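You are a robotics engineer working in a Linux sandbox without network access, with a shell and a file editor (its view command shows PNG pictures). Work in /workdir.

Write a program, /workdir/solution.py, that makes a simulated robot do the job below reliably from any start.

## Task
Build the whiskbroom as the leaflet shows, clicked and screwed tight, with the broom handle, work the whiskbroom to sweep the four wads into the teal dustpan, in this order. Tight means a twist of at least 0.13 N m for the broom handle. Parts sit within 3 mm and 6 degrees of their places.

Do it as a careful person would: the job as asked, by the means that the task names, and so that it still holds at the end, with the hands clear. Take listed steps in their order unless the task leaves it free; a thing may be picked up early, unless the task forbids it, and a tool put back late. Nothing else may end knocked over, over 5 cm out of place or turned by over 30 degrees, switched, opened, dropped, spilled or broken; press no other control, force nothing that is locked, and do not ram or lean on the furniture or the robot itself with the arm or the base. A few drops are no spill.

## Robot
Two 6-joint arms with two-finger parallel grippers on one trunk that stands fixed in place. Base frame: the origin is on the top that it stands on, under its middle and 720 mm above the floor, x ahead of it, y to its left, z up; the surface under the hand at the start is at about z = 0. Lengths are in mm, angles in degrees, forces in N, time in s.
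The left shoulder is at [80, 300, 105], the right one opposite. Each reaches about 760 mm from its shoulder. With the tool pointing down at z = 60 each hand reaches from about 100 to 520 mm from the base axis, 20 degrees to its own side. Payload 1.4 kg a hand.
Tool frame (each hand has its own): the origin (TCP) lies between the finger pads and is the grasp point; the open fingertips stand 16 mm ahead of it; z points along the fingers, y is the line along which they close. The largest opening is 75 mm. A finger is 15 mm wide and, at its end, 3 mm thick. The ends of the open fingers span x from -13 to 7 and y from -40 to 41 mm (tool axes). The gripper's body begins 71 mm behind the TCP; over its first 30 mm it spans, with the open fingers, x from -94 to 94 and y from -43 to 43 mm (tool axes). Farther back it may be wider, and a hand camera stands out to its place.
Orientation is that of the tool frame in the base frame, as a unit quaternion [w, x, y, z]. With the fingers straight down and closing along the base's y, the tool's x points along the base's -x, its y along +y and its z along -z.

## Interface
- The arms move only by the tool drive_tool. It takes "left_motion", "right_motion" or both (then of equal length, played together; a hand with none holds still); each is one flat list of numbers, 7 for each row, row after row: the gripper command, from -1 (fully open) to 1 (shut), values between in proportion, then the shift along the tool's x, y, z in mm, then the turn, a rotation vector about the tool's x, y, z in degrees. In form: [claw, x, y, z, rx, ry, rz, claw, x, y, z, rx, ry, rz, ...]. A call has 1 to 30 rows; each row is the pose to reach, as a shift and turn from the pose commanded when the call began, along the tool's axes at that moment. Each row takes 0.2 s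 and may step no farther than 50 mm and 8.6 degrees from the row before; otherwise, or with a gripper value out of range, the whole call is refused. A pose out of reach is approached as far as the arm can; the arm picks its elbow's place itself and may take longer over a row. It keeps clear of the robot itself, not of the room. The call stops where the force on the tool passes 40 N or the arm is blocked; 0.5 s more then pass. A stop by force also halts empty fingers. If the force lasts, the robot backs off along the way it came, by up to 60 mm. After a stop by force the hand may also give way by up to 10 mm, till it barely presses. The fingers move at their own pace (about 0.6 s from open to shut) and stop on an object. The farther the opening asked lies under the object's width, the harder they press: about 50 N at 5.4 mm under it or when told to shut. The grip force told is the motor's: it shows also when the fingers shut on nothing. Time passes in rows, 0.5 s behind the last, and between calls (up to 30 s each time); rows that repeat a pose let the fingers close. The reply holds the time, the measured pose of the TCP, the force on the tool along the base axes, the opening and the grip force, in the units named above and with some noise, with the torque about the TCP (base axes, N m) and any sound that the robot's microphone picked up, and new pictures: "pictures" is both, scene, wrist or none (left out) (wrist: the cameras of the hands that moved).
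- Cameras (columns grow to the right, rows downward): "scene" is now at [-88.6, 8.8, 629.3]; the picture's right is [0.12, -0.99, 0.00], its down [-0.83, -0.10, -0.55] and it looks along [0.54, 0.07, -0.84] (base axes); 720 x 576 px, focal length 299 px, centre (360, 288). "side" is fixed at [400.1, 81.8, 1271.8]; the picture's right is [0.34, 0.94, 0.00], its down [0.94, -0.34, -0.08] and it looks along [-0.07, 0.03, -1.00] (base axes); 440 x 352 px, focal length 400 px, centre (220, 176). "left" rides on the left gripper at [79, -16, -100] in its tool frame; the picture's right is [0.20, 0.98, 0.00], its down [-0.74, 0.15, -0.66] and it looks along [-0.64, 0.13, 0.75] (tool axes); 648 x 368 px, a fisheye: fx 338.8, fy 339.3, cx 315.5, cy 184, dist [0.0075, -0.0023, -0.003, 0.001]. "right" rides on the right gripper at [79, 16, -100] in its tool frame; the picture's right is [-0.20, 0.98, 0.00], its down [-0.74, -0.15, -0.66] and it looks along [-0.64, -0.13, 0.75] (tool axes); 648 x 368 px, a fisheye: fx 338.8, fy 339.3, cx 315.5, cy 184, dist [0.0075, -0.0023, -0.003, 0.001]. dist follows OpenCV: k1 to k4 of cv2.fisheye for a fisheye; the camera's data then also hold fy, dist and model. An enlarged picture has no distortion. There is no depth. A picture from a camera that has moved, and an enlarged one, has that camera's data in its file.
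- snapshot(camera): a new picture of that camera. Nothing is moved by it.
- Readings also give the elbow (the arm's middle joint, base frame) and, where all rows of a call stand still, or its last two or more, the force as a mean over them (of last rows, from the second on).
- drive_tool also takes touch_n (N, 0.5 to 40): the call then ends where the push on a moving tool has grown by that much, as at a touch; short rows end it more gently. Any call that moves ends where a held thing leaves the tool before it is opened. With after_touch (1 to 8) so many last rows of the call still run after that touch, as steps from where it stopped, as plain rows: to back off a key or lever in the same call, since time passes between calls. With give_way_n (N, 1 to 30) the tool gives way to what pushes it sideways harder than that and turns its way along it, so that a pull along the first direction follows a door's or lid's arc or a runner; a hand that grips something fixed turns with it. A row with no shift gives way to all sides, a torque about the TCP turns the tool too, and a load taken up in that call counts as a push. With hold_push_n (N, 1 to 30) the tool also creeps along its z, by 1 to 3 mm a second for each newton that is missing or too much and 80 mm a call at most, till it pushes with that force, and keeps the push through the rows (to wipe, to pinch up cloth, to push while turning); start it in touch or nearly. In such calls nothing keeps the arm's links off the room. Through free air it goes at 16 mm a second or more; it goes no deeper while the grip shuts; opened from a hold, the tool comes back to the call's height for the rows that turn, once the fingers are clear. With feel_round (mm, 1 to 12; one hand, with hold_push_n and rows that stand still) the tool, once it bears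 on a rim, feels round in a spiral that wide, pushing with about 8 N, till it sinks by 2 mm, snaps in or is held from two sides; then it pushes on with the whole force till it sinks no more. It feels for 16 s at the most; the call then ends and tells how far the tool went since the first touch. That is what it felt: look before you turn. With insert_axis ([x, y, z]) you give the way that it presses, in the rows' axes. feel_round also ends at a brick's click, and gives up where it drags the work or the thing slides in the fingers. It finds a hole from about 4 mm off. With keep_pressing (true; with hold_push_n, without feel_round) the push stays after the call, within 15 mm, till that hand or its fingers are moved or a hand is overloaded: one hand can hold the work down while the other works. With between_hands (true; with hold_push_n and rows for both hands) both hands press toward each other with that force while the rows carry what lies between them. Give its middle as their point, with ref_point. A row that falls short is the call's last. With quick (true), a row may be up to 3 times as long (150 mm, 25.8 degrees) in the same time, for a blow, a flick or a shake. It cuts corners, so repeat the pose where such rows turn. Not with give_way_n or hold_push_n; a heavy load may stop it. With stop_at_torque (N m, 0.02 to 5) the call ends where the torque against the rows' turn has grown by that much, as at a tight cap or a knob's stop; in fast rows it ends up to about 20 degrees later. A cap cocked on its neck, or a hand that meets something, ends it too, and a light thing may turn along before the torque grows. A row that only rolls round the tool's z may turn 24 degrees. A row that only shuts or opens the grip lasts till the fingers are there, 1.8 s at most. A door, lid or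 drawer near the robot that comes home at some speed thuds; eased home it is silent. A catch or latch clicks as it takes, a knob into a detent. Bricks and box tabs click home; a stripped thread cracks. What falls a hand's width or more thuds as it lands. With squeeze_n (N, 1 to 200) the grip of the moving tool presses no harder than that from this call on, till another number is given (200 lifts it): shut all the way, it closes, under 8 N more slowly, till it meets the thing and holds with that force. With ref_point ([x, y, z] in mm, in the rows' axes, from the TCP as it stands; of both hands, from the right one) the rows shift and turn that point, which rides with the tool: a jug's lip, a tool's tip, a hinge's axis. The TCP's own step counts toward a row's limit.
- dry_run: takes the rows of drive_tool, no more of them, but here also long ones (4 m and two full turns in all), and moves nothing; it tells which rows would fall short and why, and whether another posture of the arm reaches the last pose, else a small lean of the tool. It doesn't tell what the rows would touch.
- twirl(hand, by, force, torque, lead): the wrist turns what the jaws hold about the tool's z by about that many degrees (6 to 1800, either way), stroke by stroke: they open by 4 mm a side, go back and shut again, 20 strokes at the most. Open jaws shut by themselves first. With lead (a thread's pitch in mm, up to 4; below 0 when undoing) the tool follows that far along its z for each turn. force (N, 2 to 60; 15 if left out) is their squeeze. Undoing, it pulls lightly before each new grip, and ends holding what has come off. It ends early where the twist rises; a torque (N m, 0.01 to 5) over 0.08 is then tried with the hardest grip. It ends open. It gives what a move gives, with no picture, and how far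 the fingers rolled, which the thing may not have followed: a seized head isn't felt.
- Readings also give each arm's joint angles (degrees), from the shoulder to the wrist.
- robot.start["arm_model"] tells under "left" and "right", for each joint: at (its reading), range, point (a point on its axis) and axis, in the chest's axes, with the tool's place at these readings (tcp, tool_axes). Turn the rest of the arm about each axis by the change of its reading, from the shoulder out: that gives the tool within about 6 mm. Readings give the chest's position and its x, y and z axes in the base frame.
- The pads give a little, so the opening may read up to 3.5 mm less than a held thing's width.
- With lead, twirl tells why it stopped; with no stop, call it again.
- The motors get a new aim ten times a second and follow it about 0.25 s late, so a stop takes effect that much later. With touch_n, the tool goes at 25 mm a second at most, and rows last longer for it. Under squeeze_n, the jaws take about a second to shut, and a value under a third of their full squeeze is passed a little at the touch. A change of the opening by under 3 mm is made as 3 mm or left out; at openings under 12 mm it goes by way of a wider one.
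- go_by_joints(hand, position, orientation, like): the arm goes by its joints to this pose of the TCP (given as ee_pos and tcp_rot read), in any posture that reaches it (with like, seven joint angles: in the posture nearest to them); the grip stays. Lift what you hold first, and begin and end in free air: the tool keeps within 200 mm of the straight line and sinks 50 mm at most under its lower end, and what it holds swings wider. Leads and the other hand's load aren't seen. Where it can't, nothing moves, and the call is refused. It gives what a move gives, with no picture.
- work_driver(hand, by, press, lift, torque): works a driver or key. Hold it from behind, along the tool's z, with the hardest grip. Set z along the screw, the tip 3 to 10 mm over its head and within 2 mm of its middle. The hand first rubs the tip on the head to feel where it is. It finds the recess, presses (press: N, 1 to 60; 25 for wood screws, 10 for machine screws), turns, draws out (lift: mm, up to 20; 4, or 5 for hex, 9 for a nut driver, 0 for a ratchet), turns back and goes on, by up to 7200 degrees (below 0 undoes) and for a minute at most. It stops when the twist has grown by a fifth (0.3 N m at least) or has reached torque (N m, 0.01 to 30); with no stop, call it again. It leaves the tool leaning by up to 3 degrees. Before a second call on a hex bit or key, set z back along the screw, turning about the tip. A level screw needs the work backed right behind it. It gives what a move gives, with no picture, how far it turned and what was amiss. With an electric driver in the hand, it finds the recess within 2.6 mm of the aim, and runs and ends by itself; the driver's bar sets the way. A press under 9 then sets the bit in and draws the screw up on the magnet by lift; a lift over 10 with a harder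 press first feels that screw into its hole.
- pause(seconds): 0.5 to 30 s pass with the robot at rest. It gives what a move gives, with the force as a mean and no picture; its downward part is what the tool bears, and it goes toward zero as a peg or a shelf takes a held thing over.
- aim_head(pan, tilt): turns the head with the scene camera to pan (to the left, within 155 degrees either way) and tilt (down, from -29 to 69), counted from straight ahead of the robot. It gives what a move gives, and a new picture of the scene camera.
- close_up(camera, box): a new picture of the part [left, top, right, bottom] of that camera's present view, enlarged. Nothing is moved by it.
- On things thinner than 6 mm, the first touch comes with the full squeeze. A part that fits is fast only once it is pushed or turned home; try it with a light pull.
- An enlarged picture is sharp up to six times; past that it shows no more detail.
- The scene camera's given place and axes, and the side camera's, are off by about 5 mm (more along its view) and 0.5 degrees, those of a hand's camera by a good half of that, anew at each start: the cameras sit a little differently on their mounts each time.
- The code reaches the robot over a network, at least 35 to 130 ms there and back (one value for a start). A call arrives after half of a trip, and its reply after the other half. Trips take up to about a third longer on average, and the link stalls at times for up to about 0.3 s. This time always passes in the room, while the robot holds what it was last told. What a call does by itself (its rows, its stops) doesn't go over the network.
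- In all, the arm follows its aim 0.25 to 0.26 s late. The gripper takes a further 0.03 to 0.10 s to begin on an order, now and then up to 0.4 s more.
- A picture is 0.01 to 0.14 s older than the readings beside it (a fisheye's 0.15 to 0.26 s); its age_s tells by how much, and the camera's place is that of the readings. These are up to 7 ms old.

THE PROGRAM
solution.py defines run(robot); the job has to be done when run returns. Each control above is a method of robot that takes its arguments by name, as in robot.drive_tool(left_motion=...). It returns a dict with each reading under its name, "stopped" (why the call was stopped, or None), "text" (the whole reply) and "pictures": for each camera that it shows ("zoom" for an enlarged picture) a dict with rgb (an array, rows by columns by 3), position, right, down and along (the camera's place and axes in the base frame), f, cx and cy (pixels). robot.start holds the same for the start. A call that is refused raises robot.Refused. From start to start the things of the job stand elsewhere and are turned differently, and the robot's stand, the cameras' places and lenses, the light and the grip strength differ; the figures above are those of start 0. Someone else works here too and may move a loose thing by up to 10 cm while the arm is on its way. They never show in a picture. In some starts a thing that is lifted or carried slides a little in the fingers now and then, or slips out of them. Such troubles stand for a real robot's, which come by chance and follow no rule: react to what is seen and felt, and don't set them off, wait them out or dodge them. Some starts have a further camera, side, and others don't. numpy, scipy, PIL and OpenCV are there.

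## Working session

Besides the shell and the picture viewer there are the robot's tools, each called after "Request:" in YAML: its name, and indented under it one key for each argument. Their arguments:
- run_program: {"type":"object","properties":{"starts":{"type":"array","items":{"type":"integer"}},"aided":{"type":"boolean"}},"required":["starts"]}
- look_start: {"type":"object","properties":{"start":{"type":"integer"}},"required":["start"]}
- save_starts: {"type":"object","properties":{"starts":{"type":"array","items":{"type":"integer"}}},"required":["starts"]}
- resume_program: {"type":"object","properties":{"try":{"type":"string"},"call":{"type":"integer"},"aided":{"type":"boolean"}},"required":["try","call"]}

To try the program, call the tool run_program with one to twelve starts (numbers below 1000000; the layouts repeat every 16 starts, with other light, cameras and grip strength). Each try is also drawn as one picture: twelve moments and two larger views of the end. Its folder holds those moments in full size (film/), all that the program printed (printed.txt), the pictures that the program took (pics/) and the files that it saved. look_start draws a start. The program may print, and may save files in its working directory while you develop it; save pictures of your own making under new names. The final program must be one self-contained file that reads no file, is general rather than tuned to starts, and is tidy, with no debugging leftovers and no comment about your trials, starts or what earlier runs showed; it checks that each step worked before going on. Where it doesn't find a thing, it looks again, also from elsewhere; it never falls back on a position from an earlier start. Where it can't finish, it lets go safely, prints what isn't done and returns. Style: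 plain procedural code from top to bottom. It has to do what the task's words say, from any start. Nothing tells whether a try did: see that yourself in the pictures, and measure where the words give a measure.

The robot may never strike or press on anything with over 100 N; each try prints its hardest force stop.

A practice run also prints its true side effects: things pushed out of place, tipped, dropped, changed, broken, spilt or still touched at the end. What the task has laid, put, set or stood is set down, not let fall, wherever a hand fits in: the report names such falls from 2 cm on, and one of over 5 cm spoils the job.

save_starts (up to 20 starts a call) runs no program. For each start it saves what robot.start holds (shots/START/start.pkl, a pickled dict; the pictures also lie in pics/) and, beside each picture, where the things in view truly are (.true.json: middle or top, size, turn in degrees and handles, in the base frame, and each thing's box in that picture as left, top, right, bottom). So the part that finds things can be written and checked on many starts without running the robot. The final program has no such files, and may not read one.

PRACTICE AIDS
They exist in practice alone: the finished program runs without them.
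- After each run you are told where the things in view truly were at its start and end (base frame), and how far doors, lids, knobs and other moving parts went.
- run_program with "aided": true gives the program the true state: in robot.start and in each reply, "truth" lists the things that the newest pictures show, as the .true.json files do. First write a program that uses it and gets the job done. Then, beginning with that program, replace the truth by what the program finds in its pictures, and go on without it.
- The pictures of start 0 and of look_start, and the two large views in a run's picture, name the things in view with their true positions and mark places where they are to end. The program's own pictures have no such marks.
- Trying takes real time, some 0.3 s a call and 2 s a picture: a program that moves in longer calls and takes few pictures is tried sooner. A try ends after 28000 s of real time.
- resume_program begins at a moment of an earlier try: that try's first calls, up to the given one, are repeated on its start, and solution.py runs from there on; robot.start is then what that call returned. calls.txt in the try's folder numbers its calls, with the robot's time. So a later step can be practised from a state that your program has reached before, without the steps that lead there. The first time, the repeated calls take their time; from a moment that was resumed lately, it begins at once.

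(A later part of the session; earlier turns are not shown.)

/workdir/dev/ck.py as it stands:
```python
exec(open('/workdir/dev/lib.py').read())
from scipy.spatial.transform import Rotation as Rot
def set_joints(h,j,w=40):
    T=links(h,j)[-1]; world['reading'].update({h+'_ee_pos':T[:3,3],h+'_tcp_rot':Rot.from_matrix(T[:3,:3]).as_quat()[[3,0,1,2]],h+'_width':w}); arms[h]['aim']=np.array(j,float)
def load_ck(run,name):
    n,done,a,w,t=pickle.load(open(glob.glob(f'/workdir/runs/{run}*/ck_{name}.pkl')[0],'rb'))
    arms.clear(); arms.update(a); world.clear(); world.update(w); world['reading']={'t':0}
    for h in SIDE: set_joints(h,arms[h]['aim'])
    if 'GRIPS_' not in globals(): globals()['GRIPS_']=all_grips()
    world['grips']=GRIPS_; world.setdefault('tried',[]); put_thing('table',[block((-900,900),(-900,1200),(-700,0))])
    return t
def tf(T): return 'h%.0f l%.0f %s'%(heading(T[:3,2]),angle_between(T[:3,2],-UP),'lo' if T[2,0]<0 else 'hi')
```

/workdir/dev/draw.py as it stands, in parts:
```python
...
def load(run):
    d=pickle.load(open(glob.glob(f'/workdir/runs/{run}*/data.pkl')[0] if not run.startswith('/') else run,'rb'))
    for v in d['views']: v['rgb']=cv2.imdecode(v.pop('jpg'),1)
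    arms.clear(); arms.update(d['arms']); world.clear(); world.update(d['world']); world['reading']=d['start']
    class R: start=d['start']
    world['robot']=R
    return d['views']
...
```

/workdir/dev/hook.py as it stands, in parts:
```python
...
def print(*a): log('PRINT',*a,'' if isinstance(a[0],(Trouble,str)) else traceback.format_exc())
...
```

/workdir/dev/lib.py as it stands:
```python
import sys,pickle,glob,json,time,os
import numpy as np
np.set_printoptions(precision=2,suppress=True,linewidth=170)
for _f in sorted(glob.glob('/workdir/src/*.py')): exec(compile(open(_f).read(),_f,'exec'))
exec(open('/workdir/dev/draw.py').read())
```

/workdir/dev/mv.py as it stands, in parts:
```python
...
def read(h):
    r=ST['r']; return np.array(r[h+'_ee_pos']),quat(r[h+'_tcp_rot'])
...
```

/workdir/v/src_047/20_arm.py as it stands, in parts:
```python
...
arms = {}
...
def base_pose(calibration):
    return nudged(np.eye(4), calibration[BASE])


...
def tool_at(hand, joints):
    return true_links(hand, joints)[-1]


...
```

Request:
run_program:
  starts: [256,257,259,261,263,266,267,269]

```text
start 256: the program ran to its end; ended at 1294 s after 653 calls; force stops 0; side effects: none; picture: runs/047_start256/film.png
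truly, at the start (base frame, mm): bristle bar middle [395.0, 41.0, 95.0], turned -92.0 degrees; broom collar middle [467.0, -158.0, 6.0], turned -95.0 degrees; grip sleeve middle [232.0, -142.0, 33.0], turned 127.0 degrees; bristle tuft middle [362.0, 317.0, 58.0], turned -92.0 degrees; bristle tuft middle [361.0, 257.0, 58.0], turned -92.0 degrees; bristle tuft middle [359.0, 197.0, 58.0], turned -92.0 degrees; bristle tuft middle [252.0, 320.0, 58.0], turned -92.0 degrees; bristle tuft middle [251.0, 260.0, 58.0], turned -92.0 degrees; bristle tuft middle [249.0, 200.0, 58.0], turned -92.0 degrees; broom shoulder middle [374.0, -171.0, 47.0], turned -92.0 degrees; broom handle middle [294.0, -146.0, 67.0], turned -92.0 degrees; hanging cap middle [268.0, -225.0, 22.0], turned 65.0 degrees; teal dustpan middle [491.0, 615.0, 32.0], turned -93.0 degrees; orange tissue wad middle [304.0, 438.0, 13.0], turned 167.0 degrees; small yellow t-shirt middle [606.0, 229.0, 32.0], its own corners (two of the hem, then the upper outer ends) [[527.0, 225.0, 1.0], [599.0, 233.0, 1.0], [655.0, 131.0, 1.0], [551.0, 306.0, 1.0]], the middle of its top edge [690.0, 206.0, 5.0], 21% lying open; whiskbroom leaflet middle [601.0, -145.0, 133.0], turned -88.0 degrees
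truly, at the end (base frame, mm): bristle bar middle [302.0, 43.0, 24.0], turned 147.0 degrees; broom collar middle [266.0, -12.0, 23.0], turned 147.0 degrees; grip sleeve middle [218.0, -88.0, 22.0], turned 150.0 degrees; bristle tuft middle [372.0, 34.0, 25.0], turned 147.0 degrees; bristle tuft middle [350.0, 48.0, 25.0], turned 147.0 degrees; bristle tuft middle [329.0, 62.0, 25.0], turned 147.0 degrees; bristle tuft middle [264.0, 103.0, 25.0], turned 147.0 degrees; bristle tuft middle [286.0, 89.0, 25.0], turned 147.0 degrees; bristle tuft middle [307.0, 76.0, 25.0], turned 147.0 degrees; broom shoulder middle [278.0, 6.0, 24.0], turned 147.0 degrees; broom handle middle [232.0, -66.0, 22.0], turned -33.0 degrees; hanging cap middle [197.0, -120.0, 21.0], turned -33.0 degrees; teal dustpan middle [504.0, 481.0, 32.0], turned 179.0 degrees; red tissue wad middle [451.0, 472.0, 17.0], turned 49.0 degrees; green tissue wad middle [455.0, 517.0, 17.0], turned 0.0 degrees; orange tissue wad middle [457.0, 436.0, 17.0], turned 154.0 degrees
The broom is built and all four wads are in the dustpan.

start 257: the program ran to its end; ended at 1216 s after 611 calls; force stops 0; side effects: none; picture: runs/047_start257/film.png
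truly, at the start (base frame, mm): bristle bar middle [392.0, 36.0, 95.0], turned -89.0 degrees; broom collar middle [246.0, -154.0, 15.0], turned -104.0 degrees; grip sleeve middle [458.0, -228.0, 24.0], turned -178.0 degrees; bristle tuft middle [348.0, 311.0, 58.0], turned -89.0 degrees; bristle tuft middle [349.0, 251.0, 58.0], turned -89.0 degrees; bristle tuft middle [350.0, 191.0, 58.0], turned -89.0 degrees; bristle tuft middle [238.0, 309.0, 58.0], turned -89.0 degrees; bristle tuft middle [239.0, 249.0, 58.0], turned -89.0 degrees; bristle tuft middle [240.0, 189.0, 58.0], turned -89.0 degrees; broom shoulder middle [381.0, -177.0, 47.0], turned -89.0 degrees; broom handle middle [300.0, -155.0, 67.0], turned -89.0 degrees; hanging cap middle [253.0, -307.0, 13.0], turned -16.0 degrees; teal dustpan middle [514.0, 498.0, 32.0], turned -180.0 degrees; orange tissue wad middle [340.0, 446.0, 13.0], turned 157.0 degrees; red tissue wad middle [263.0, 437.0, 13.0], turned 15.0 degrees; small yellow t-shirt middle [606.0, 229.0, 32.0], its own corners (two of the hem, then the upper outer ends) [[527.0, 225.0, 1.0], [599.0, 233.0, 1.0], [655.0, 131.0, 1.0], [551.0, 306.0, 1.0]], the middle of its top edge [690.0, 206.0, 5.0], 21% lying open
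truly, at the end (base frame, mm): bristle bar middle [214.0, -33.0, 24.0], turned -29.0 degrees; broom collar middle [247.0, 24.0, 23.0], turned -30.0 degrees; grip sleeve middle [290.0, 103.0, 22.0], turned -6.0 degrees; bristle tuft middle [143.0, -28.0, 24.0], turned -29.0 degrees; bristle tuft middle [165.0, -41.0, 24.0], turned -29.0 degrees; bristle tuft middle [188.0, -53.0, 24.0], turned -29.0 degrees; bristle tuft middle [254.0, -91.0, 25.0], turned -29.0 degrees; bristle tuft middle [232.0, -78.0, 25.0], turned -29.0 degrees; bristle tuft middle [210.0, -66.0, 25.0], turned -29.0 degrees; broom shoulder middle [235.0, 5.0, 24.0], turned -29.0 degrees; broom handle middle [277.0, 80.0, 23.0], turned 150.0 degrees; hanging cap middle [309.0, 135.0, 23.0], turned 151.0 degrees; teal dustpan middle [514.0, 498.0, 32.0], turned -180.0 degrees; red tissue wad middle [469.0, 496.0, 17.0], turned -81.0 degrees; green tissue wad middle [465.0, 545.0, 17.0], turned 46.0 degrees; orange tissue wad middle [474.0, 455.0, 17.0], turned 155.0 degrees
The broom is built and all four wads are in the dustpan.

start 259: the program ran to its end; ended at 1431 s after 725 calls; force stops 0; side effects: none; picture: runs/047_start259/film.png
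truly, at the start (base frame, mm): bristle bar middle [432.0, 39.0, 95.0], turned -91.0 degrees; broom collar middle [286.0, -171.0, 15.0], turned -57.0 degrees; grip sleeve middle [365.0, -240.0, 33.0], turned 150.0 degrees; bristle tuft middle [397.0, 314.0, 58.0], turned -91.0 degrees; bristle tuft middle [396.0, 254.0, 58.0], turned -91.0 degrees; bristle tuft middle [395.0, 194.0, 58.0], turned -91.0 degrees; bristle tuft middle [288.0, 317.0, 58.0], turned -91.0 degrees; bristle tuft middle [286.0, 257.0, 58.0], turned -91.0 degrees; bristle tuft middle [285.0, 197.0, 58.0], turned -91.0 degrees; broom shoulder middle [435.0, -205.0, 23.0], turned 94.0 degrees; broom handle middle [333.0, -149.0, 67.0], turned -91.0 degrees; hanging cap middle [276.0, -287.0, 9.0], turned -160.0 degrees; teal dustpan middle [557.0, 549.0, 32.0], turned 97.0 degrees; orange tissue wad middle [364.0, 452.0, 13.0], turned 167.0 degrees; red tissue wad middle [288.0, 438.0, 13.0], turned 27.0 degrees; green tissue wad middle [295.0, 512.0, 13.0], turned 8.0 degrees
truly, at the end (base frame, mm): bristle bar middle [248.0, -26.0, 25.0], turned -32.0 degrees; broom collar middle [283.0, 30.0, 24.0], turned -32.0 degrees; grip sleeve middle [329.0, 107.0, 22.0], turned 146.0 degrees; bristle tuft middle [177.0, -18.0, 25.0], turned -32.0 degrees; bristle tuft middle [199.0, -31.0, 25.0], turned -32.0 degrees; bristle tuft middle [221.0, -45.0, 25.0], turned -32.0 degrees; bristle tuft middle [286.0, -85.0, 25.0], turned -32.0 degrees; bristle tuft middle [264.0, -72.0, 25.0], turned -32.0 degrees; bristle tuft middle [243.0, -58.0, 25.0], turned -32.0 degrees; broom shoulder middle [271.0, 12.0, 24.0], turned 148.0 degrees; broom handle middle [316.0, 85.0, 23.0], turned 148.0 degrees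; hanging cap middle [349.0, 139.0, 21.0], turned -32.0 degrees; teal dustpan middle [554.0, 485.0, 32.0], turned -178.0 degrees; green tissue wad middle [507.0, 516.0, 17.0], turned 8.0 degrees; orange tissue wad middle [512.0, 470.0, 17.0], turned -150.0 degrees; red tissue wad middle [506.0, 432.0, 17.0], turned 53.0 degrees
The broom is built and all four wads are in the dustpan.

start 261: the program ran to its end; ended at 1256 s after 648 calls; force stops 0; side effects: none; picture: runs/047_start261/film.png
truly, at the start (base frame, mm): bristle bar middle [415.0, 40.0, 95.0], turned -90.0 degrees; broom collar middle [279.0, -319.0, 6.0], turned -38.0 degrees; grip sleeve middle [293.0, -205.0, 33.0], turned -38.0 degrees; bristle tuft middle [375.0, 315.0, 58.0], turned -90.0 degrees; bristle tuft middle [375.0, 255.0, 58.0], turned -90.0 degrees; bristle tuft middle [375.0, 195.0, 58.0], turned -90.0 degrees; bristle tuft middle [265.0, 315.0, 58.0], turned -90.0 degrees; bristle tuft middle [265.0, 255.0, 58.0], turned -90.0 degrees; bristle tuft middle [265.0, 195.0, 58.0], turned -90.0 degrees; broom shoulder middle [392.0, -272.0, 22.0], turned -101.0 degrees; broom handle middle [320.0, -150.0, 67.0], turned -90.0 degrees; hanging cap middle [231.0, -193.0, 22.0], turned -112.0 degrees; teal dustpan middle [518.0, 480.0, 32.0], turned 173.0 degrees; orange tissue wad middle [313.0, 439.0, 13.0], turned 169.0 degrees; whiskbroom leaflet middle [572.0, -154.0, 133.0], turned -88.0 degrees; red tissue wad middle [243.0, 432.0, 13.0], turned 4.0 degrees
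truly, at the end (base frame, mm): bristle bar middle [233.0, -26.0, 24.0], turned -31.0 degrees; broom collar middle [267.0, 30.0, 24.0], turned 152.0 degrees; grip sleeve middle [312.0, 108.0, 22.0], turned -31.0 degrees; bristle tuft middle [162.0, -20.0, 25.0], turned -31.0 degrees; bristle tuft middle [184.0, -33.0, 25.0], turned -31.0 degrees; bristle tuft middle [206.0, -46.0, 25.0], turned -31.0 degrees; bristle tuft middle [272.0, -85.0, 25.0], turned -31.0 degrees; bristle tuft middle [250.0, -72.0, 25.0], turned -31.0 degrees; bristle tuft middle [228.0, -59.0, 25.0], turned -31.0 degrees; broom shoulder middle [255.0, 12.0, 24.0], turned 149.0 degrees; broom handle middle [299.0, 85.0, 22.0], turned 149.0 degrees; hanging cap middle [331.0, 140.0, 21.0], turned -30.0 degrees; teal dustpan middle [519.0, 480.0, 32.0], turned 173.0 degrees; red tissue wad middle [474.0, 491.0, 17.0], turned -88.0 degrees; orange tissue wad middle [472.0, 453.0, 14.0], turned 88.0 degrees; green tissue wad middle [479.0, 547.0, 18.0], turned 41.0 degrees
The broom is built and all four wads are in the dustpan.

start 263: the program ran to its end; ended at 1245 s after 653 calls; force stops 0; side effects: none; picture: runs/047_start263/film.png
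truly, at the start (base frame, mm): bristle bar middle [415.0, 40.0, 95.0], turned -90.0 degrees; broom collar middle [420.0, -303.0, 6.0], turned -69.0 degrees; grip sleeve middle [226.0, -138.0, 33.0], turned -157.0 degrees; bristle tuft middle [375.0, 315.0, 58.0], turned -90.0 degrees; bristle tuft middle [375.0, 255.0, 58.0], turned -90.0 degrees; bristle tuft middle [375.0, 195.0, 58.0], turned -90.0 degrees; bristle tuft middle [265.0, 315.0, 58.0], turned -90.0 degrees; bristle tuft middle [265.0, 255.0, 58.0], turned -90.0 degrees; bristle tuft middle [265.0, 195.0, 58.0], turned -90.0 degrees; broom shoulder middle [400.0, -173.0, 47.0], turned -90.0 degrees; broom handle middle [320.0, -150.0, 67.0], turned -90.0 degrees; hanging cap middle [304.0, -274.0, 17.0], turned -15.0 degrees; teal dustpan middle [518.0, 494.0, 32.0], turned 165.0 degrees; orange tissue wad middle [326.0, 440.0, 13.0], turned 163.0 degrees; small yellow t-shirt middle [606.0, 229.0, 32.0], its own corners (two of the hem, then the upper outer ends) [[527.0, 225.0, 1.0], [599.0, 233.0, 1.0], [655.0, 131.0, 1.0], [551.0, 306.0, 1.0]], the middle of its top edge [690.0, 206.0, 5.0], 21% lying open; red tissue wad middle [251.0, 443.0, 13.0], turned 13.0 degrees
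truly, at the end (base frame, mm): bristle bar middle [232.0, -28.0, 24.0], turned -30.0 degrees; broom collar middle [265.0, 29.0, 23.0], turned -31.0 degrees; grip sleeve middle [310.0, 107.0, 22.0], turned -30.0 degrees; bristle tuft middle [161.0, -22.0, 25.0], turned -30.0 degrees; bristle tuft middle [183.0, -35.0, 25.0], turned -30.0 degrees; bristle tuft middle [205.0, -48.0, 25.0], turned -30.0 degrees; bristle tuft middle [272.0, -86.0, 24.0], turned -30.0 degrees; bristle tuft middle [250.0, -73.0, 25.0], turned -30.0 degrees; bristle tuft middle [228.0, -61.0, 25.0], turned -30.0 degrees; broom shoulder middle [254.0, 10.0, 24.0], turned -30.0 degrees; broom handle middle [297.0, 84.0, 23.0], turned 150.0 degrees; hanging cap middle [329.0, 139.0, 22.0], turned 150.0 degrees; teal dustpan middle [518.0, 494.0, 32.0], turned 165.0 degrees; red tissue wad middle [463.0, 453.0, 17.0], turned -94.0 degrees; orange tissue wad middle [474.0, 493.0, 17.0], turned 79.0 degrees; purple tissue wad middle [494.0, 473.0, 18.0], turned -89.0 degrees
the collar is not where it was seen
The broom is built and all four wads are in the dustpan.

start 266: the program ran to its end; ended at 1329 s after 658 calls; force stops 0; side effects: none; picture: runs/047_start266/film.png
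truly, at the start (base frame, mm): bristle bar middle [408.0, 56.0, 95.0], turned -89.0 degrees; broom collar middle [390.0, -324.0, 6.0], turned -37.0 degrees; grip sleeve middle [465.0, -206.0, 12.0], turned 91.0 degrees; bristle tuft middle [365.0, 331.0, 58.0], turned -89.0 degrees; bristle tuft middle [366.0, 271.0, 58.0], turned -89.0 degrees; bristle tuft middle [366.0, 211.0, 58.0], turned -89.0 degrees; bristle tuft middle [255.0, 330.0, 58.0], turned -89.0 degrees; bristle tuft middle [256.0, 270.0, 58.0], turned -89.0 degrees; bristle tuft middle [256.0, 210.0, 58.0], turned -89.0 degrees; broom shoulder middle [251.0, -133.0, 23.0], turned -96.0 degrees; broom handle middle [315.0, -135.0, 67.0], turned -89.0 degrees; hanging cap middle [338.0, -350.0, 13.0], turned -75.0 degrees; teal dustpan middle [518.0, 510.0, 32.0], turned 166.0 degrees; orange tissue wad middle [327.0, 423.0, 13.0], turned 163.0 degrees; small yellow t-shirt middle [606.0, 229.0, 32.0], its own corners (two of the hem, then the upper outer ends) [[527.0, 225.0, 1.0], [599.0, 233.0, 1.0], [655.0, 131.0, 1.0], [551.0, 306.0, 1.0]], the middle of its top edge [690.0, 206.0, 5.0], 21% lying open; red tissue wad middle [235.0, 442.0, 13.0], turned -29.0 degrees
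truly, at the end (base frame, mm): bristle bar middle [251.0, -61.0, 24.0], turned -30.0 degrees; broom collar middle [284.0, -4.0, 23.0], turned 153.0 degrees; grip sleeve middle [328.0, 74.0, 22.0], turned 150.0 degrees; bristle tuft middle [181.0, -56.0, 25.0], turned -30.0 degrees; bristle tuft middle [203.0, -69.0, 25.0], turned -30.0 degrees; bristle tuft middle [225.0, -81.0, 25.0], turned -30.0 degrees; bristle tuft middle [292.0, -119.0, 25.0], turned -30.0 degrees; bristle tuft middle [270.0, -107.0, 25.0], turned -30.0 degrees; bristle tuft middle [247.0, -94.0, 25.0], turned -30.0 degrees; broom shoulder middle [273.0, -23.0, 24.0], turned 150.0 degrees; broom handle middle [315.0, 51.0, 22.0], turned 150.0 degrees; hanging cap middle [347.0, 107.0, 21.0], turned 150.0 degrees; teal dustpan middle [518.0, 510.0, 32.0], turned 166.0 degrees; red tissue wad middle [464.0, 467.0, 17.0], turned -99.0 degrees; orange tissue wad middle [472.0, 497.0, 19.0], turned -172.0 degrees; green tissue wad middle [483.0, 546.0, 15.0], turned -145.0 degrees
The broom is built and all four wads are in the dustpan.

start 267: the program ran to its end; ended at 1356 s after 701 calls; force stops 0; side effects: none; picture: runs/047_start267/film.png
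truly, at the start (base frame, mm): bristle bar middle [448.0, -8.0, 95.0], turned -93.0 degrees; broom collar middle [275.0, -251.0, 15.0], turned 21.0 degrees; grip sleeve middle [422.0, -350.0, 24.0], turned -143.0 degrees; bristle tuft middle [421.0, 269.0, 58.0], turned -93.0 degrees; bristle tuft middle [419.0, 209.0, 58.0], turned -93.0 degrees; bristle tuft middle [416.0, 149.0, 58.0], turned -93.0 degrees; bristle tuft middle [312.0, 274.0, 58.0], turned -93.0 degrees; bristle tuft middle [309.0, 214.0, 58.0], turned -93.0 degrees; bristle tuft middle [306.0, 155.0, 58.0], turned -93.0 degrees; broom shoulder middle [437.0, -206.0, 23.0], turned -121.0 degrees; broom handle middle [344.0, -193.0, 67.0], turned -93.0 degrees; hanging cap middle [332.0, -313.0, 18.0], turned 48.0 degrees; teal dustpan middle [577.0, 426.0, 32.0], turned -177.0 degrees; orange tissue wad middle [377.0, 406.0, 13.0], turned 156.0 degrees; red tissue wad middle [290.0, 414.0, 13.0], turned 9.0 degrees; purple tissue wad middle [374.0, 475.0, 14.0], turned -18.0 degrees
truly, at the end (base frame, mm): bristle bar middle [264.0, -65.0, 24.0], turned -33.0 degrees; broom collar middle [300.0, -9.0, 23.0], turned 147.0 degrees; grip sleeve middle [349.0, 66.0, 22.0], turned -33.0 degrees; bristle tuft middle [194.0, -55.0, 25.0], turned -33.0 degrees; bristle tuft middle [215.0, -69.0, 25.0], turned -33.0 degrees; bristle tuft middle [236.0, -83.0, 25.0], turned -33.0 degrees; bristle tuft middle [301.0, -125.0, 25.0], turned -33.0 degrees; bristle tuft middle [279.0, -111.0, 25.0], turned -33.0 degrees; bristle tuft middle [258.0, -97.0, 25.0], turned -33.0 degrees; broom shoulder middle [288.0, -28.0, 24.0], turned 147.0 degrees; broom handle middle [334.0, 44.0, 22.0], turned 146.0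 degrees; hanging cap middle [369.0, 98.0, 21.0], turned -33.0 degrees; teal dustpan middle [577.0, 426.0, 32.0], turned -177.0 degrees; whiskbroom leaflet middle [642.0, -260.0, 133.0], turned -86.0 degrees; purple tissue wad middle [526.0, 495.0, 18.0], turned 91.0 degrees; green tissue wad middle [527.0, 465.0, 17.0], turned 12.0 degrees
The broom is built and all four wads are in the dustpan.

start 269: the program ran to its end; ended at 1326 s after 679 calls; force stops 0; side effects: none; picture: runs/047_start269/film.png
truly, at the start (base frame, mm): bristle bar middle [465.0, -10.0, 95.0], turned -90.0 degrees; broom collar middle [346.0, -377.0, 6.0], turned 123.0 degrees; grip sleeve middle [429.0, -397.0, 24.0], turned -169.0 degrees; bristle tuft middle [425.0, 264.0, 58.0], turned -92.0 degrees; bristle tuft middle [425.0, 205.0, 58.0], turned -90.0 degrees; bristle tuft middle [425.0, 145.0, 58.0], turned -90.0 degrees; bristle tuft middle [315.0, 265.0, 58.0], turned -90.0 degrees; bristle tuft middle [315.0, 205.0, 58.0], turned -90.0 degrees; bristle tuft middle [315.0, 145.0, 58.0], turned -90.0 degrees; broom shoulder middle [441.0, -255.0, 23.0], turned -84.0 degrees; broom handle middle [370.0, -200.0, 67.0], turned -90.0 degrees; hanging cap middle [284.0, -343.0, 13.0], turned 120.0 degrees; teal dustpan middle [527.0, 507.0, 32.0], turned -85.0 degrees; orange tissue wad middle [376.0, 391.0, 13.0], turned 151.0 degrees; red tissue wad middle [296.0, 389.0, 13.0], turned 11.0 degrees; purple tissue wad middle [363.0, 477.0, 14.0], turned -3.0 degrees
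truly, at the end (base frame, mm): bristle bar middle [283.0, -75.0, 24.0], turned -30.0 degrees; broom collar middle [316.0, -18.0, 24.0], turned 145.0 degrees; grip sleeve middle [361.0, 60.0, 22.0], turned -30.0 degrees; bristle tuft middle [213.0, -70.0, 25.0], turned -30.0 degrees; bristle tuft middle [235.0, -83.0, 25.0], turned -30.0 degrees; bristle tuft middle [257.0, -95.0, 25.0], turned -30.0 degrees; bristle tuft middle [323.0, -134.0, 25.0], turned -30.0 degrees; bristle tuft middle [301.0, -121.0, 25.0], turned -30.0 degrees; bristle tuft middle [279.0, -108.0, 25.0], turned -30.0 degrees; broom shoulder middle [305.0, -37.0, 24.0], turned 150.0 degrees; broom handle middle [348.0, 37.0, 22.0], turned 150.0 degrees; hanging cap middle [380.0, 92.0, 21.0], turned -30.0 degrees; teal dustpan middle [562.0, 466.0, 32.0], turned -177.0 degrees; whiskbroom leaflet middle [624.0, -237.0, 133.0], turned -87.0 degrees; green tissue wad middle [524.0, 510.0, 17.0], turned 12.0 degrees; purple tissue wad middle [529.0, 477.0, 18.0], turned -67.0 degrees
The broom is built and all four wads are in the dustpan.
```

```bash
cd /workdir; ls runs/047_start256 runs/047_start256/film; python -c "
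from PIL import Image
print(Image.open('runs/047_start256/film.png').size)
import glob
for f in sorted(glob.glob('runs/047_start256/film/*')): print(f, Image.open(f).size)"; du -sh runs; df -h . | tail -1
```

```text
runs/047_start256:
calls.txt
film
film.png
pics
printed.txt
solution.py

runs/047_start256/film:
00_0s.png
01_43s.png
02_87s.png
03_162s.png
04_236s.png
05_333s.png
06_414s.png
07_579s.png
08_801s.png
09_990s.png
10_1164s.png
11_1294s.png
(1280, 1000)
runs/047_start256/film/00_0s.png (640, 400)
runs/047_start256/film/01_43s.png (640, 400)
runs/047_start256/film/02_87s.png (640, 400)
runs/047_start256/film/03_162s.png (640, 400)
runs/047_start256/film/04_236s.png (640, 400)
runs/047_start256/film/05_333s.png (640, 400)
runs/047_start256/film/06_414s.png (640, 400)
runs/047_start256/film/07_579s.png (640, 400)
runs/047_start256/film/08_801s.png (640, 400)
runs/047_start256/film/09_990s.png (640, 400)
runs/047_start256/film/10_1164s.png (640, 400)
runs/047_start256/film/11_1294s.png (640, 400)
11G	runs
/dev/vda        252G   13G   69G  16% /
```

View /workdir/runs/047_start256/film.png

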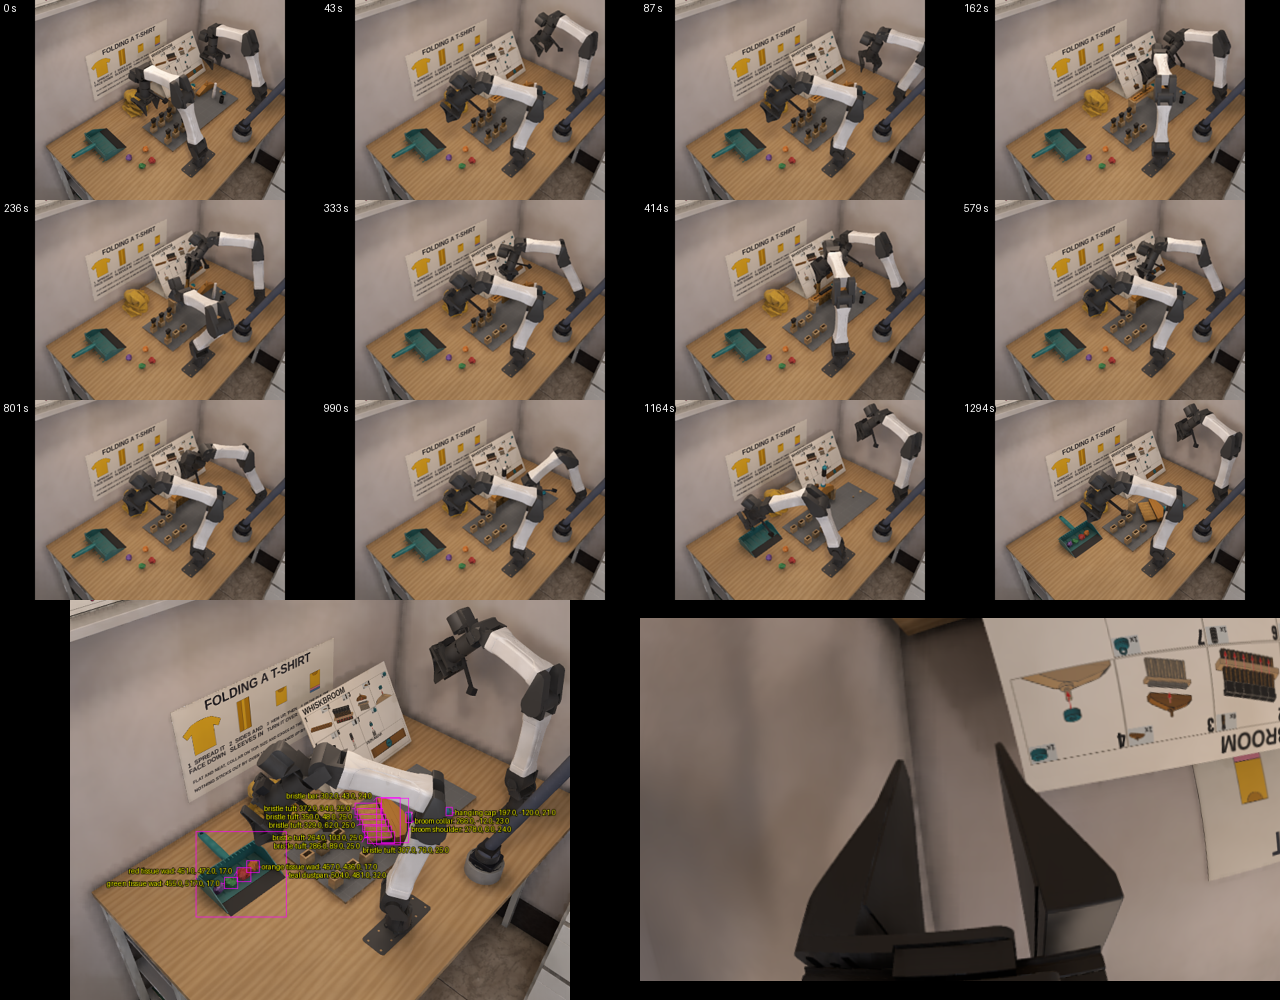

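```bash
cd /workdir; ls runs/047_start256/pics | tail -5; cat > dev/ends.py <<'E'
import sys,glob,cv2,numpy as np
ims=[]
for r in sorted(glob.glob(f'runs/{sys.argv[1]}*')):
    f=sorted(glob.glob(r+'/pics/*zoom*.png'),key=lambda f:int(f.split('/')[-1].split('_')[0]))[-2]
    a=cv2.imread(f); s=min(400/a.shape[1],260/a.shape[0]); a=cv2.resize(a,None,fx=s,fy=s,interpolation=cv2.INTER_AREA)
    e=cv2.imread(sorted(glob.glob(r+'/film/*'))[-1])[150:350,130:530]
    t=np.zeros((460,400,3),np.uint8); t[:a.shape[0],:a.shape[1]]=a; t[260:]=e
    cv2.putText(t,r[-3:],(4,20),0,.7,(0,255,255),2); ims.append(t)
while len(ims)%4: ims.append(0*ims[0])
cv2.imwrite('v/a.png',np.vstack([np.hstack(ims[i:i+4]) for i in range(0,len(ims),4)]))
E
python dev/ends.py 047
```

```text
699_zoom.png
703_zoom.json
703_zoom.png
704_zoom.json
704_zoom.png
```

View /workdir/v/a.png

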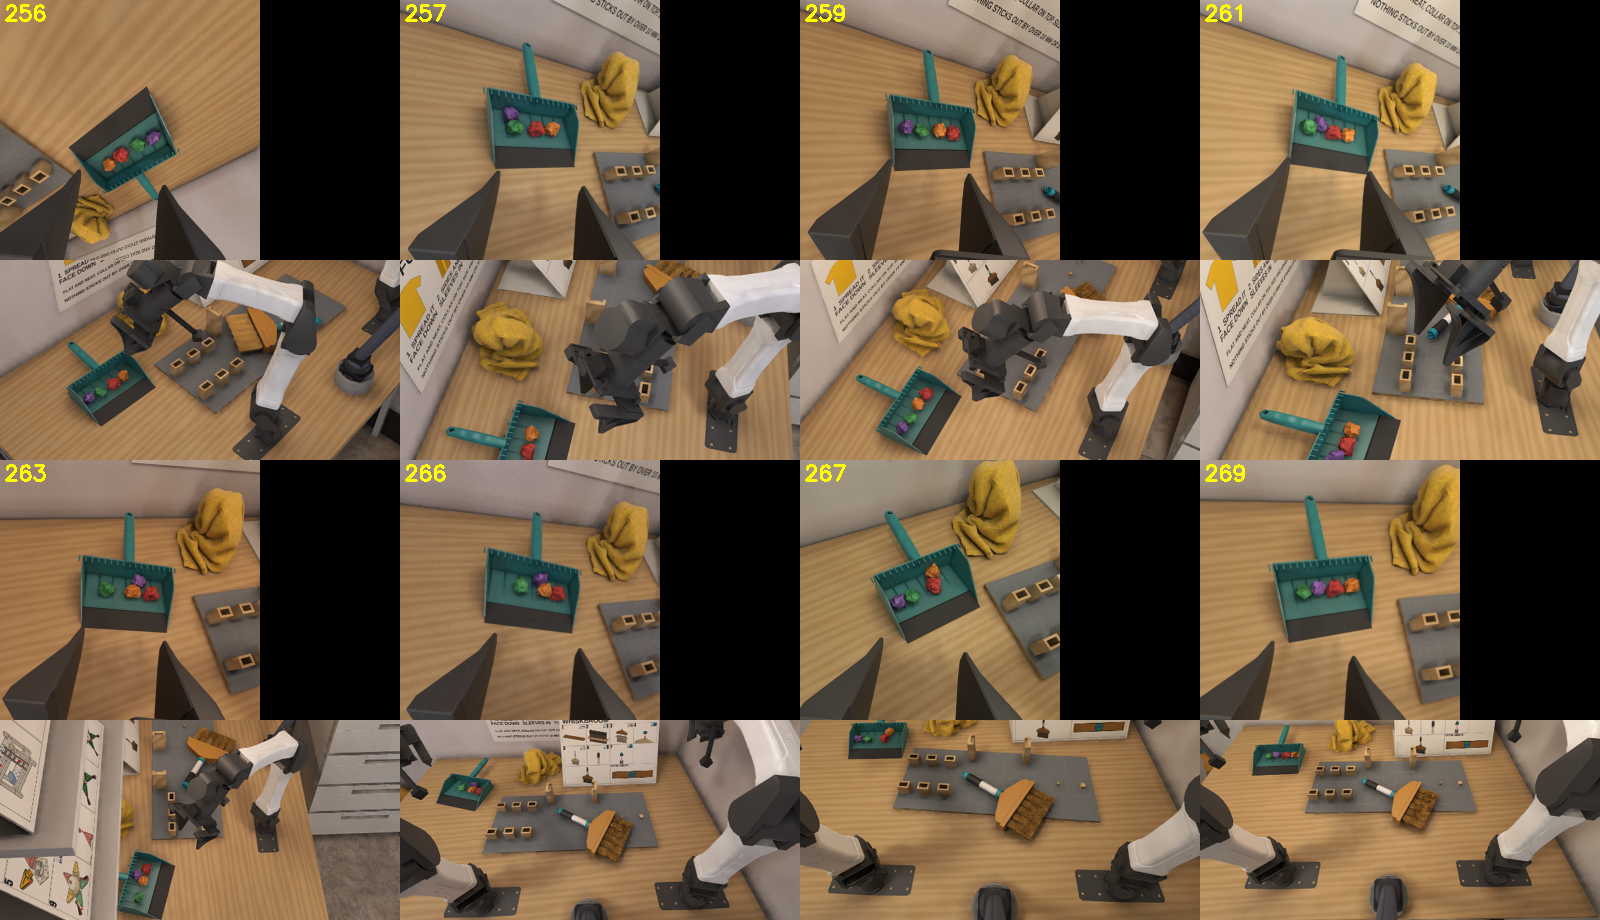

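```bash
cd /workdir; cat dev/hook.py; cat dev/e10.py; grep -i "twist\|screw" runs/045_start241/log.txt | cut -c1-400; python - <<'E'
import json,glob
f=sorted(glob.glob('shots/3/pics/*.true.json')+glob.glob('shots/3/*.true.json'))[0]
d=json.load(open(f)); print(f); 
for t in (d if isinstance(d,list) else d.get('things',d)): 
    if 'handle' in str(t)[:60]: print(t)
E
```

```text
import pickle, time, traceback, resource
_LOG=open('log.txt','w',buffering=1); VIEWS=[]; NCALL=[0]; TRUTH={}; SEEN=set(); FORCES=[]
np.set_printoptions(precision=2,suppress=True,linewidth=170)
import builtins; _print=builtins.print
def log(*a): _print(f"[{NCALL[0]} t={world['reading']['t']:.0f} cpu={time.process_time():.0f}]",*a,file=_LOG)
_take=take_picture
def take_picture(*a,**k):
    v=_take(*a,**k); VIEWS.append(v); v['n']=NCALL[0]
    v['jpg']=cv2.imencode('.jpg',v['rgb'],[1,97,cv2.IMWRITE_JPEG_SAMPLING_FACTOR,cv2.IMWRITE_JPEG_SAMPLING_FACTOR_444])[1]
    if len(VIEWS)>16 and not any(VIEWS[-17] is s for s in world.get('survey',[])):
        for key in('log','rgb','tones','warmth'): VIEWS[-17].pop(key,None)
    v['things']={k:t['pose'] for k,t in world['things'].items()}; v['calibration']=arms[v['hand']]['calibration'].copy(); return v
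_call=call
def call(control,**k):
    NCALL[0]+=1
    r=_call(control,**k)
    for t in r.get('truth') or []: TRUTH[t['name']+(str(round(t['centre'][0]/60))+str(round(t['centre'][1]/30)) if 'tuft' in t['name'] else '')]=t
    for key in r:
        if key not in SEEN and not SEEN.add(key) and key not in world['robot'].start and 'times; it has' not in key and 'joints allow' not in key and 'mean force' not in key and key not in('truth',): log('KEY',key,str(r[key])[:300])
    for line in r.get('text','').split('\n'):
        if control!='close_up' and not line.startswith(('t:','left_','right_','chest','head','left ','right ','heard','stop')) and line.strip() and line[:25] not in SEEN:
            log('TEXT',line[:200])
            if 'sound' not in line and 'click' not in line: SEEN.add(line[:25])
    if control=='drive_tool':
        for h in SIDE:
            if h+'_motion' in k: FORCES.append((h,NCALL[0],arms[h]['aim'].copy(),k[h+'_motion'][-7:],read_joints(h),r[h+'_force'],r[h+'_moment'],r.get('stopped')))
    if r.get('heard'): log('HEARD',r['heard'])
    if r.get('stopped'): log('STOP',r['stopped'][:110],[read_joints(h).round() for h in SIDE if h+'_motion' in k])
    return r
def dump():
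    out=[{k:x for k,x in v.items() if k not in('log','rgb','tones','warmth')} for v in VIEWS]
    pickle.dump({'views':out,'forces':FORCES,'truth':TRUTH,'last':{k:v for k,v in world['reading'].items() if k!='pictures'},'arms':arms,'world':{k:v for k,v in world.items() if k not in('robot','reading','grips','survey')},'start':{k:v for k,v in world['robot'].start.items() if k!='pictures'}},open('data.pkl','wb'))
DONE=[]
def checkpoint(name):
    DONE.append(name); call('pause',seconds=0.5)
    pickle.dump((NCALL[0],DONE,arms,{k:v for k,v in world.items() if k not in('robot','reading','grips','survey')},TRUTH),open(f'ck_{name.replace(" ","")}.pkl','wb')); log('CHECKPOINT',name,resource.getrusage(0).ru_maxrss//1024,'MB',time.strftime('%H:%M'))
def todo(name): return name not in DONE
def run(robot):
    if RESUME:
        import base64,zlib
        NCALL[0],done,a,w,t=pickle.loads(zlib.decompress(base64.b64decode(RESUME))); DONE.extend(done); arms.update(a); world.update(w); TRUTH.update(t)
        for h in SIDE: arms[h].setdefault('troubles',0); arms[h].setdefault('lag',np.zeros(6)); arms[h].setdefault('pull',np.zeros(6))
        world.setdefault('put on',None); world.setdefault('tried',[]); world.setdefault('last seen',{}); world.setdefault('searches',0); world.setdefault('in holder',set())
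        world.update(heard='',robot=robot,reading=robot.start,grips=all_grips())
    try: experiment(robot)
    except Exception: log(traceback.format_exc()); _print('ERROR')
    dump()
def true_at(name):
    b=TRUTH['bristle bar']; return carry(inverse(shift(*b['centre'][:2],0)@turn_z(b['yaw']+90)),TRUTH[name]['centre'])

def traced(f,show=lambda r:r):
    def g(*a,**k):
        r=f(*a,**k); log(f.__name__,*[x for x in a if isinstance(x,str)],show(r)); return r
    g.__name__=f.__name__
    return g
def tf(T): return 'h%.0f l%.0f %s'%(heading(T[:3,2]),angle_between(T[:3,2],-UP),'lo' if T[2,0]<0 else 'hi')
plan_move=traced(plan_move,lambda r:(tf(r[0]),r[1],r[2][:3,3].round(),r[3]))
best_pose=traced(best_pose,lambda r:(r[0][:3,3].round(1),'tilt',round(angle_between(r[0][:3,2],UP)),'yaw',round(heading(r[0][:3,0])),round(r[1],2)))
_ch=check_hold
def check_hold(hand,views):
    a=held_pose(hand); r=_ch(hand,views)
    for v in views: v['held']=held(hand)
    log('check_hold',change_between(a,held_pose(hand)).round(1),'at',held_pose(hand)[:3,3].round(1),'share %.2f'%r,[round(float(v.get('share',-1)),2) for v in views]); return r
_st=settle
def settle(hand,start,goal,point,within,**k):
    n=NCALL[0]; r=_st(hand,start,goal,point,within,**k); log('settle',NCALL[0]-n,(carry(tool_now(hand),point)-carry(goal,point)).round(1),change_between(goal,tool_now(hand))[3:].round(1)); return r
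take=traced(take,lambda r:[opening(h) for h in SIDE])
def F(h): return np.array(world['reading'][h+'_force'])
def M(h): return np.array(world['reading'][h+'_moment'])
def text(): return world['reading']['text']

def tr(name):
    t=TRUTH[name]; return true_at(name).round(1),'yaw',t['yaw']-TRUTH['bristle bar']['yaw'],'tilt',t['tilt'],'bar',TRUTH['bristle bar']['centre'],TRUTH['bristle bar']['tilt']

def print(*a): log('PRINT',*a,'' if isinstance(a[0],(Trouble,str)) else traceback.format_exc())
FULL={'shoulder':'broom shoulder','sleeve':'grip sleeve','collar':'broom collar','cap':'hanging cap','handle':'broom handle'}
height_seen=traced(height_seen,lambda r:(r if r is None else round(r,1),M('right')[2]))
search=traced(search,lambda r:'')
set_down=traced(set_down,lambda r:'')
BAR0=[None]
def true_at(name):
    if BAR0[0] is None:
        b=TRUTH.setdefault('bar0',TRUTH['bristle bar']); BAR0[0]=shift(*b['centre'][:2],0)@turn_z(b['yaw']+90)
    return carry(inverse(BAR0[0]),TRUTH[name]['centre'])
def show_wads(r):
    out=[]
    for n in WADS+['dustpan']:
        k='teal dustpan' if n=='dustpan' else n.replace('amber','orange').replace(' ',' tissue ')
        if k in TRUTH and n in world['things']: out.append((true_at(k)-pose_of(n)[:3,3])[:2].round())
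    return r,out,(wad_places().round(),work_left(wad_places()),pose_of('dustpan')[:2,3].round(),round(heading(pose_of('dustpan')[:3,0]))) if r else ''
survey_wads=traced(survey_wads,show_wads)
plan_stroke=traced(plan_stroke,lambda S:S if S is None else [(p[:3,3].round(),round(heading(p[:3,0]))) for p in S[::16]])
move_dustpan=traced(move_dustpan); put_aside=traced(put_aside); get_clear=traced(get_clear); push=traced(push)
_tb=take_broom
def take_broom():
    _tb(); checkpoint('broom')
def experiment(robot):
    try:
        if todo('ready'):
            begin(robot); get_ready(); checkpoint('ready')
        if 'bristle bar' in TRUTH: true_at('bristle bar')
        for name in ORDER:
            if todo(name):
                persist(add_part,name)
                if name in FULL and FULL[name] in TRUTH: log('TRUTH',name,tr(FULL[name]))
                checkpoint(name)
        if world['built']: finish_broom()
        persist(sweep_wads); log('ALL DONE')
    except Trouble as trouble:
        log('GAVE UP',trouble)
    withdraw()
shots/3/pics/000_left.true.json
{'name': 'broom handle', 'centre': [333.0, -149.0, 67.0], 'size': [21.0, 21.0, 115.0], 'yaw': -91.0, 'tilt': 0, 'foot_top_z': [9.0, 124.0]}
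```

```bash
cd /workdir; cat > dev/u9.py <<'E'
exec(open('dev/ck.py').read())
for r in sorted(glob.glob('runs/04[45]*')):
    d=pickle.load(open(r+'/data.pkl','rb')); t=np.array(d['world']['twists']); base=np.percentile(t,30)
    print(r[5:],len(t),'base %.2f'%base,(t[-6:]-base).round(2))
E
python dev/u9.py; grep "height_seen\|TRUTH handle" runs/045_start241/log.txt | tail -30 | cut -c1-150
```

```text
044_start224 14 base 0.08 [0.01 0.01 0.   0.04 0.42 0.42]
044_start226 14 base 0.06 [ 0.02  0.02 -0.01  0.    0.3   0.34]
044_start228 15 base 0.10 [ 0.01 -0.02 -0.    0.16  0.18  0.19]
044_start229 14 base 0.06 [-0.01 -0.01  0.01  0.04  0.52  0.47]
044_start230 13 base 0.08 [ 0.01  0.   -0.01  0.02  0.39  0.48]
044_start232 15 base 0.06 [ 0.03 -0.   -0.    0.27  0.14  0.21]
044_start233 14 base 0.07 [-0.01  0.04  0.05  0.03  0.37  0.3 ]
044_start237 14 base 0.06 [ 0.01 -0.02  0.02  0.05  0.36  0.33]
045_start241 13 base 0.08 [ 0.   -0.01 -0.01  0.04  0.28  0.23]
045_start243 14 base 0.05 [-0.01  0.04  0.04  0.06  0.39  0.38]
045_start247 18 base 0.07 [0.11 0.03 0.16 0.27 0.16 0.26]
045_start250 15 base 0.08 [-0.01  0.    0.    0.24  0.16  0.31]
045_start251 18 base 0.07 [0.07 0.11 0.1  0.12 0.2  0.23]
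045_start252 13 base -0.01 [-0.01  0.01 -0.03  0.07  0.23  0.26]
045_start254 14 base 0.08 [ 0.03  0.01 -0.02 -0.03  0.2   0.25]
045_start255 14 base 0.08 [-0.03 -0.01  0.02  0.25  0.17  0.31]
[379 t=685 cpu=97] height_seen left collar (np.float64(155.0), np.float64(-0.05))
[417 t=756 cpu=103] height_seen right handle (np.float64(172.5), np.float64(-0.04))
[422 t=770 cpu=103] height_seen right handle (np.float64(171.9), np.float64(0.04))
[427 t=784 cpu=104] height_seen right handle (np.float64(171.4), np.float64(-0.01))
[432 t=798 cpu=104] height_seen right handle (np.float64(171.1), np.float64(0.02))
[437 t=812 cpu=104] height_seen right handle (np.float64(170.5), np.float64(0.01))
[442 t=826 cpu=104] height_seen right handle (np.float64(169.2), np.float64(0.02))
[447 t=840 cpu=105] height_seen right handle (np.float64(169.8), np.float64(0.0))
[452 t=854 cpu=105] height_seen right handle (np.float64(169.3), np.float64(-0.02))
[457 t=867 cpu=105] height_seen right handle (np.float64(168.9), np.float64(0.03))
[462 t=882 cpu=106] height_seen right handle (np.float64(168.6), np.float64(0.04))
[467 t=896 cpu=106] height_seen right handle (np.float64(168.2), np.float64(0.0))
[472 t=910 cpu=106] height_seen right handle (np.float64(167.8), np.float64(0.01))
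[477 t=924 cpu=107] height_seen right handle (np.float64(167.8), np.float64(0.0))
[480 t=930 cpu=107] TRUTH handle (array([  1.,   1., 225.]), 'yaw', 208.0, 'tilt', 0, 'bar', [393.0, 37.0, 95.0], 0)
[527 t=1010 cpu=116] height_seen left sleeve (np.float64(228.0), np.float64(-0.06))
```

```bash
cd /workdir; cat > dev/u10.py <<'E'
exec(open('dev/ck.py').read())
for r in sorted(glob.glob('runs/04[45]*')):
    d=pickle.load(open(r+'/data.pkl','rb')); n0,done,a,w,t=pickle.load(open(r+'/ck_broom.pkl','rb'))
    arms.clear(); arms.update(a); grip=a['left']['held'][1]
    end=[int(l[1:].split()[0]) for l in open(r+'/log.txt') if 'set_down left' in l][-1]
    out=[]
    for h,n,aim,row,j,F,M,stop in d['forces']:
        if h=='left' and n0<n<=end:
            T=tool_at('left',j); P=T@grip; R=base_pose(a['left']['calibration'])[:3,:3]
            m=R@np.array(M)+np.cross(T[:3,3]-P[:3,3],R@np.array(F))/1000
            out.append((n,m@P[:3,2],F[2]))
    o=np.array(out); print(r[5:],'sweep %.2f %.2f'%(o[:-5,1].min(),o[:-5,1].max()),'lay',o[-5:,1].round(2),o[-5:,2].round())
E
python dev/u10.py
```

```text
044_start224 sweep -0.08 0.04 lay [-0.05  0.03 -0.05  0.   -0.02] [ 0. -1.  0.  1. -3.]
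044_start226 sweep -0.10 0.06 lay [-0.04  0.06  0.02 -0.02 -0.01] [-1.  0.  1. -0. -2.]
044_start228 sweep -0.08 0.08 lay [ 0.09  0.11 -0.01  0.06 -0.05] [-1.  1.  0.  1. -3.]
044_start229 sweep -0.08 0.09 lay [-0.05  0.05 -0.06  0.03  0.02] [-1.  1.  3.  2. -2.]
044_start230 sweep -0.07 0.07 lay [-0.03 -0.   -0.05 -0.06 -0.02] [-1. -2. -0.  0. -2.]
044_start232 sweep -0.09 0.09 lay [-0.11 -0.01 -0.05  0.05 -0.02] [-2. -1.  1.  2. -2.]
044_start233 sweep -0.07 0.06 lay [-0.04  0.08  0.07  0.03 -0.01] [-3.  0.  1.  1. -3.]
044_start237 sweep -0.12 0.11 lay [ 0.05  0.09  0.17  0.05 -0.01] [-0.  0.  1.  1. -3.]
045_start241 sweep -0.08 0.05 lay [ 0.01  0.06 -0.01  0.06 -0.03] [-2.  0.  4.  2. -2.]
045_start243 sweep -0.10 0.09 lay [-0.02  0.04  0.04 -0.01 -0.08] [-1. -0.  3.  1. -3.]
045_start247 sweep -0.11 0.12 lay [-0.03  0.06 -0.1   0.07 -0.07] [-1.  0.  5.  2. -2.]
045_start250 sweep -0.07 0.07 lay [-0.05 -0.05 -0.24 -0.07  0.09] [ 0. -0.  2.  1. -2.]
045_start251 sweep -0.12 0.10 lay [-0.1  -0.    0.16  0.03 -0.03] [-2.  0.  1.  1. -3.]
045_start252 sweep -0.14 0.09 lay [-0.08  0.02 -0.03  0.04 -0.04] [-1.  1.  1.  1. -2.]
045_start254 sweep -0.09 0.06 lay [-0.06  0.04  0.01 -0.02  0.02] [-3. -0.  0. -0. -2.]
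045_start255 sweep -0.06 0.12 lay [-0.02  0.05 -0.12  0.03 -0.03] [-1.  0.  1.  1. -3.]
```

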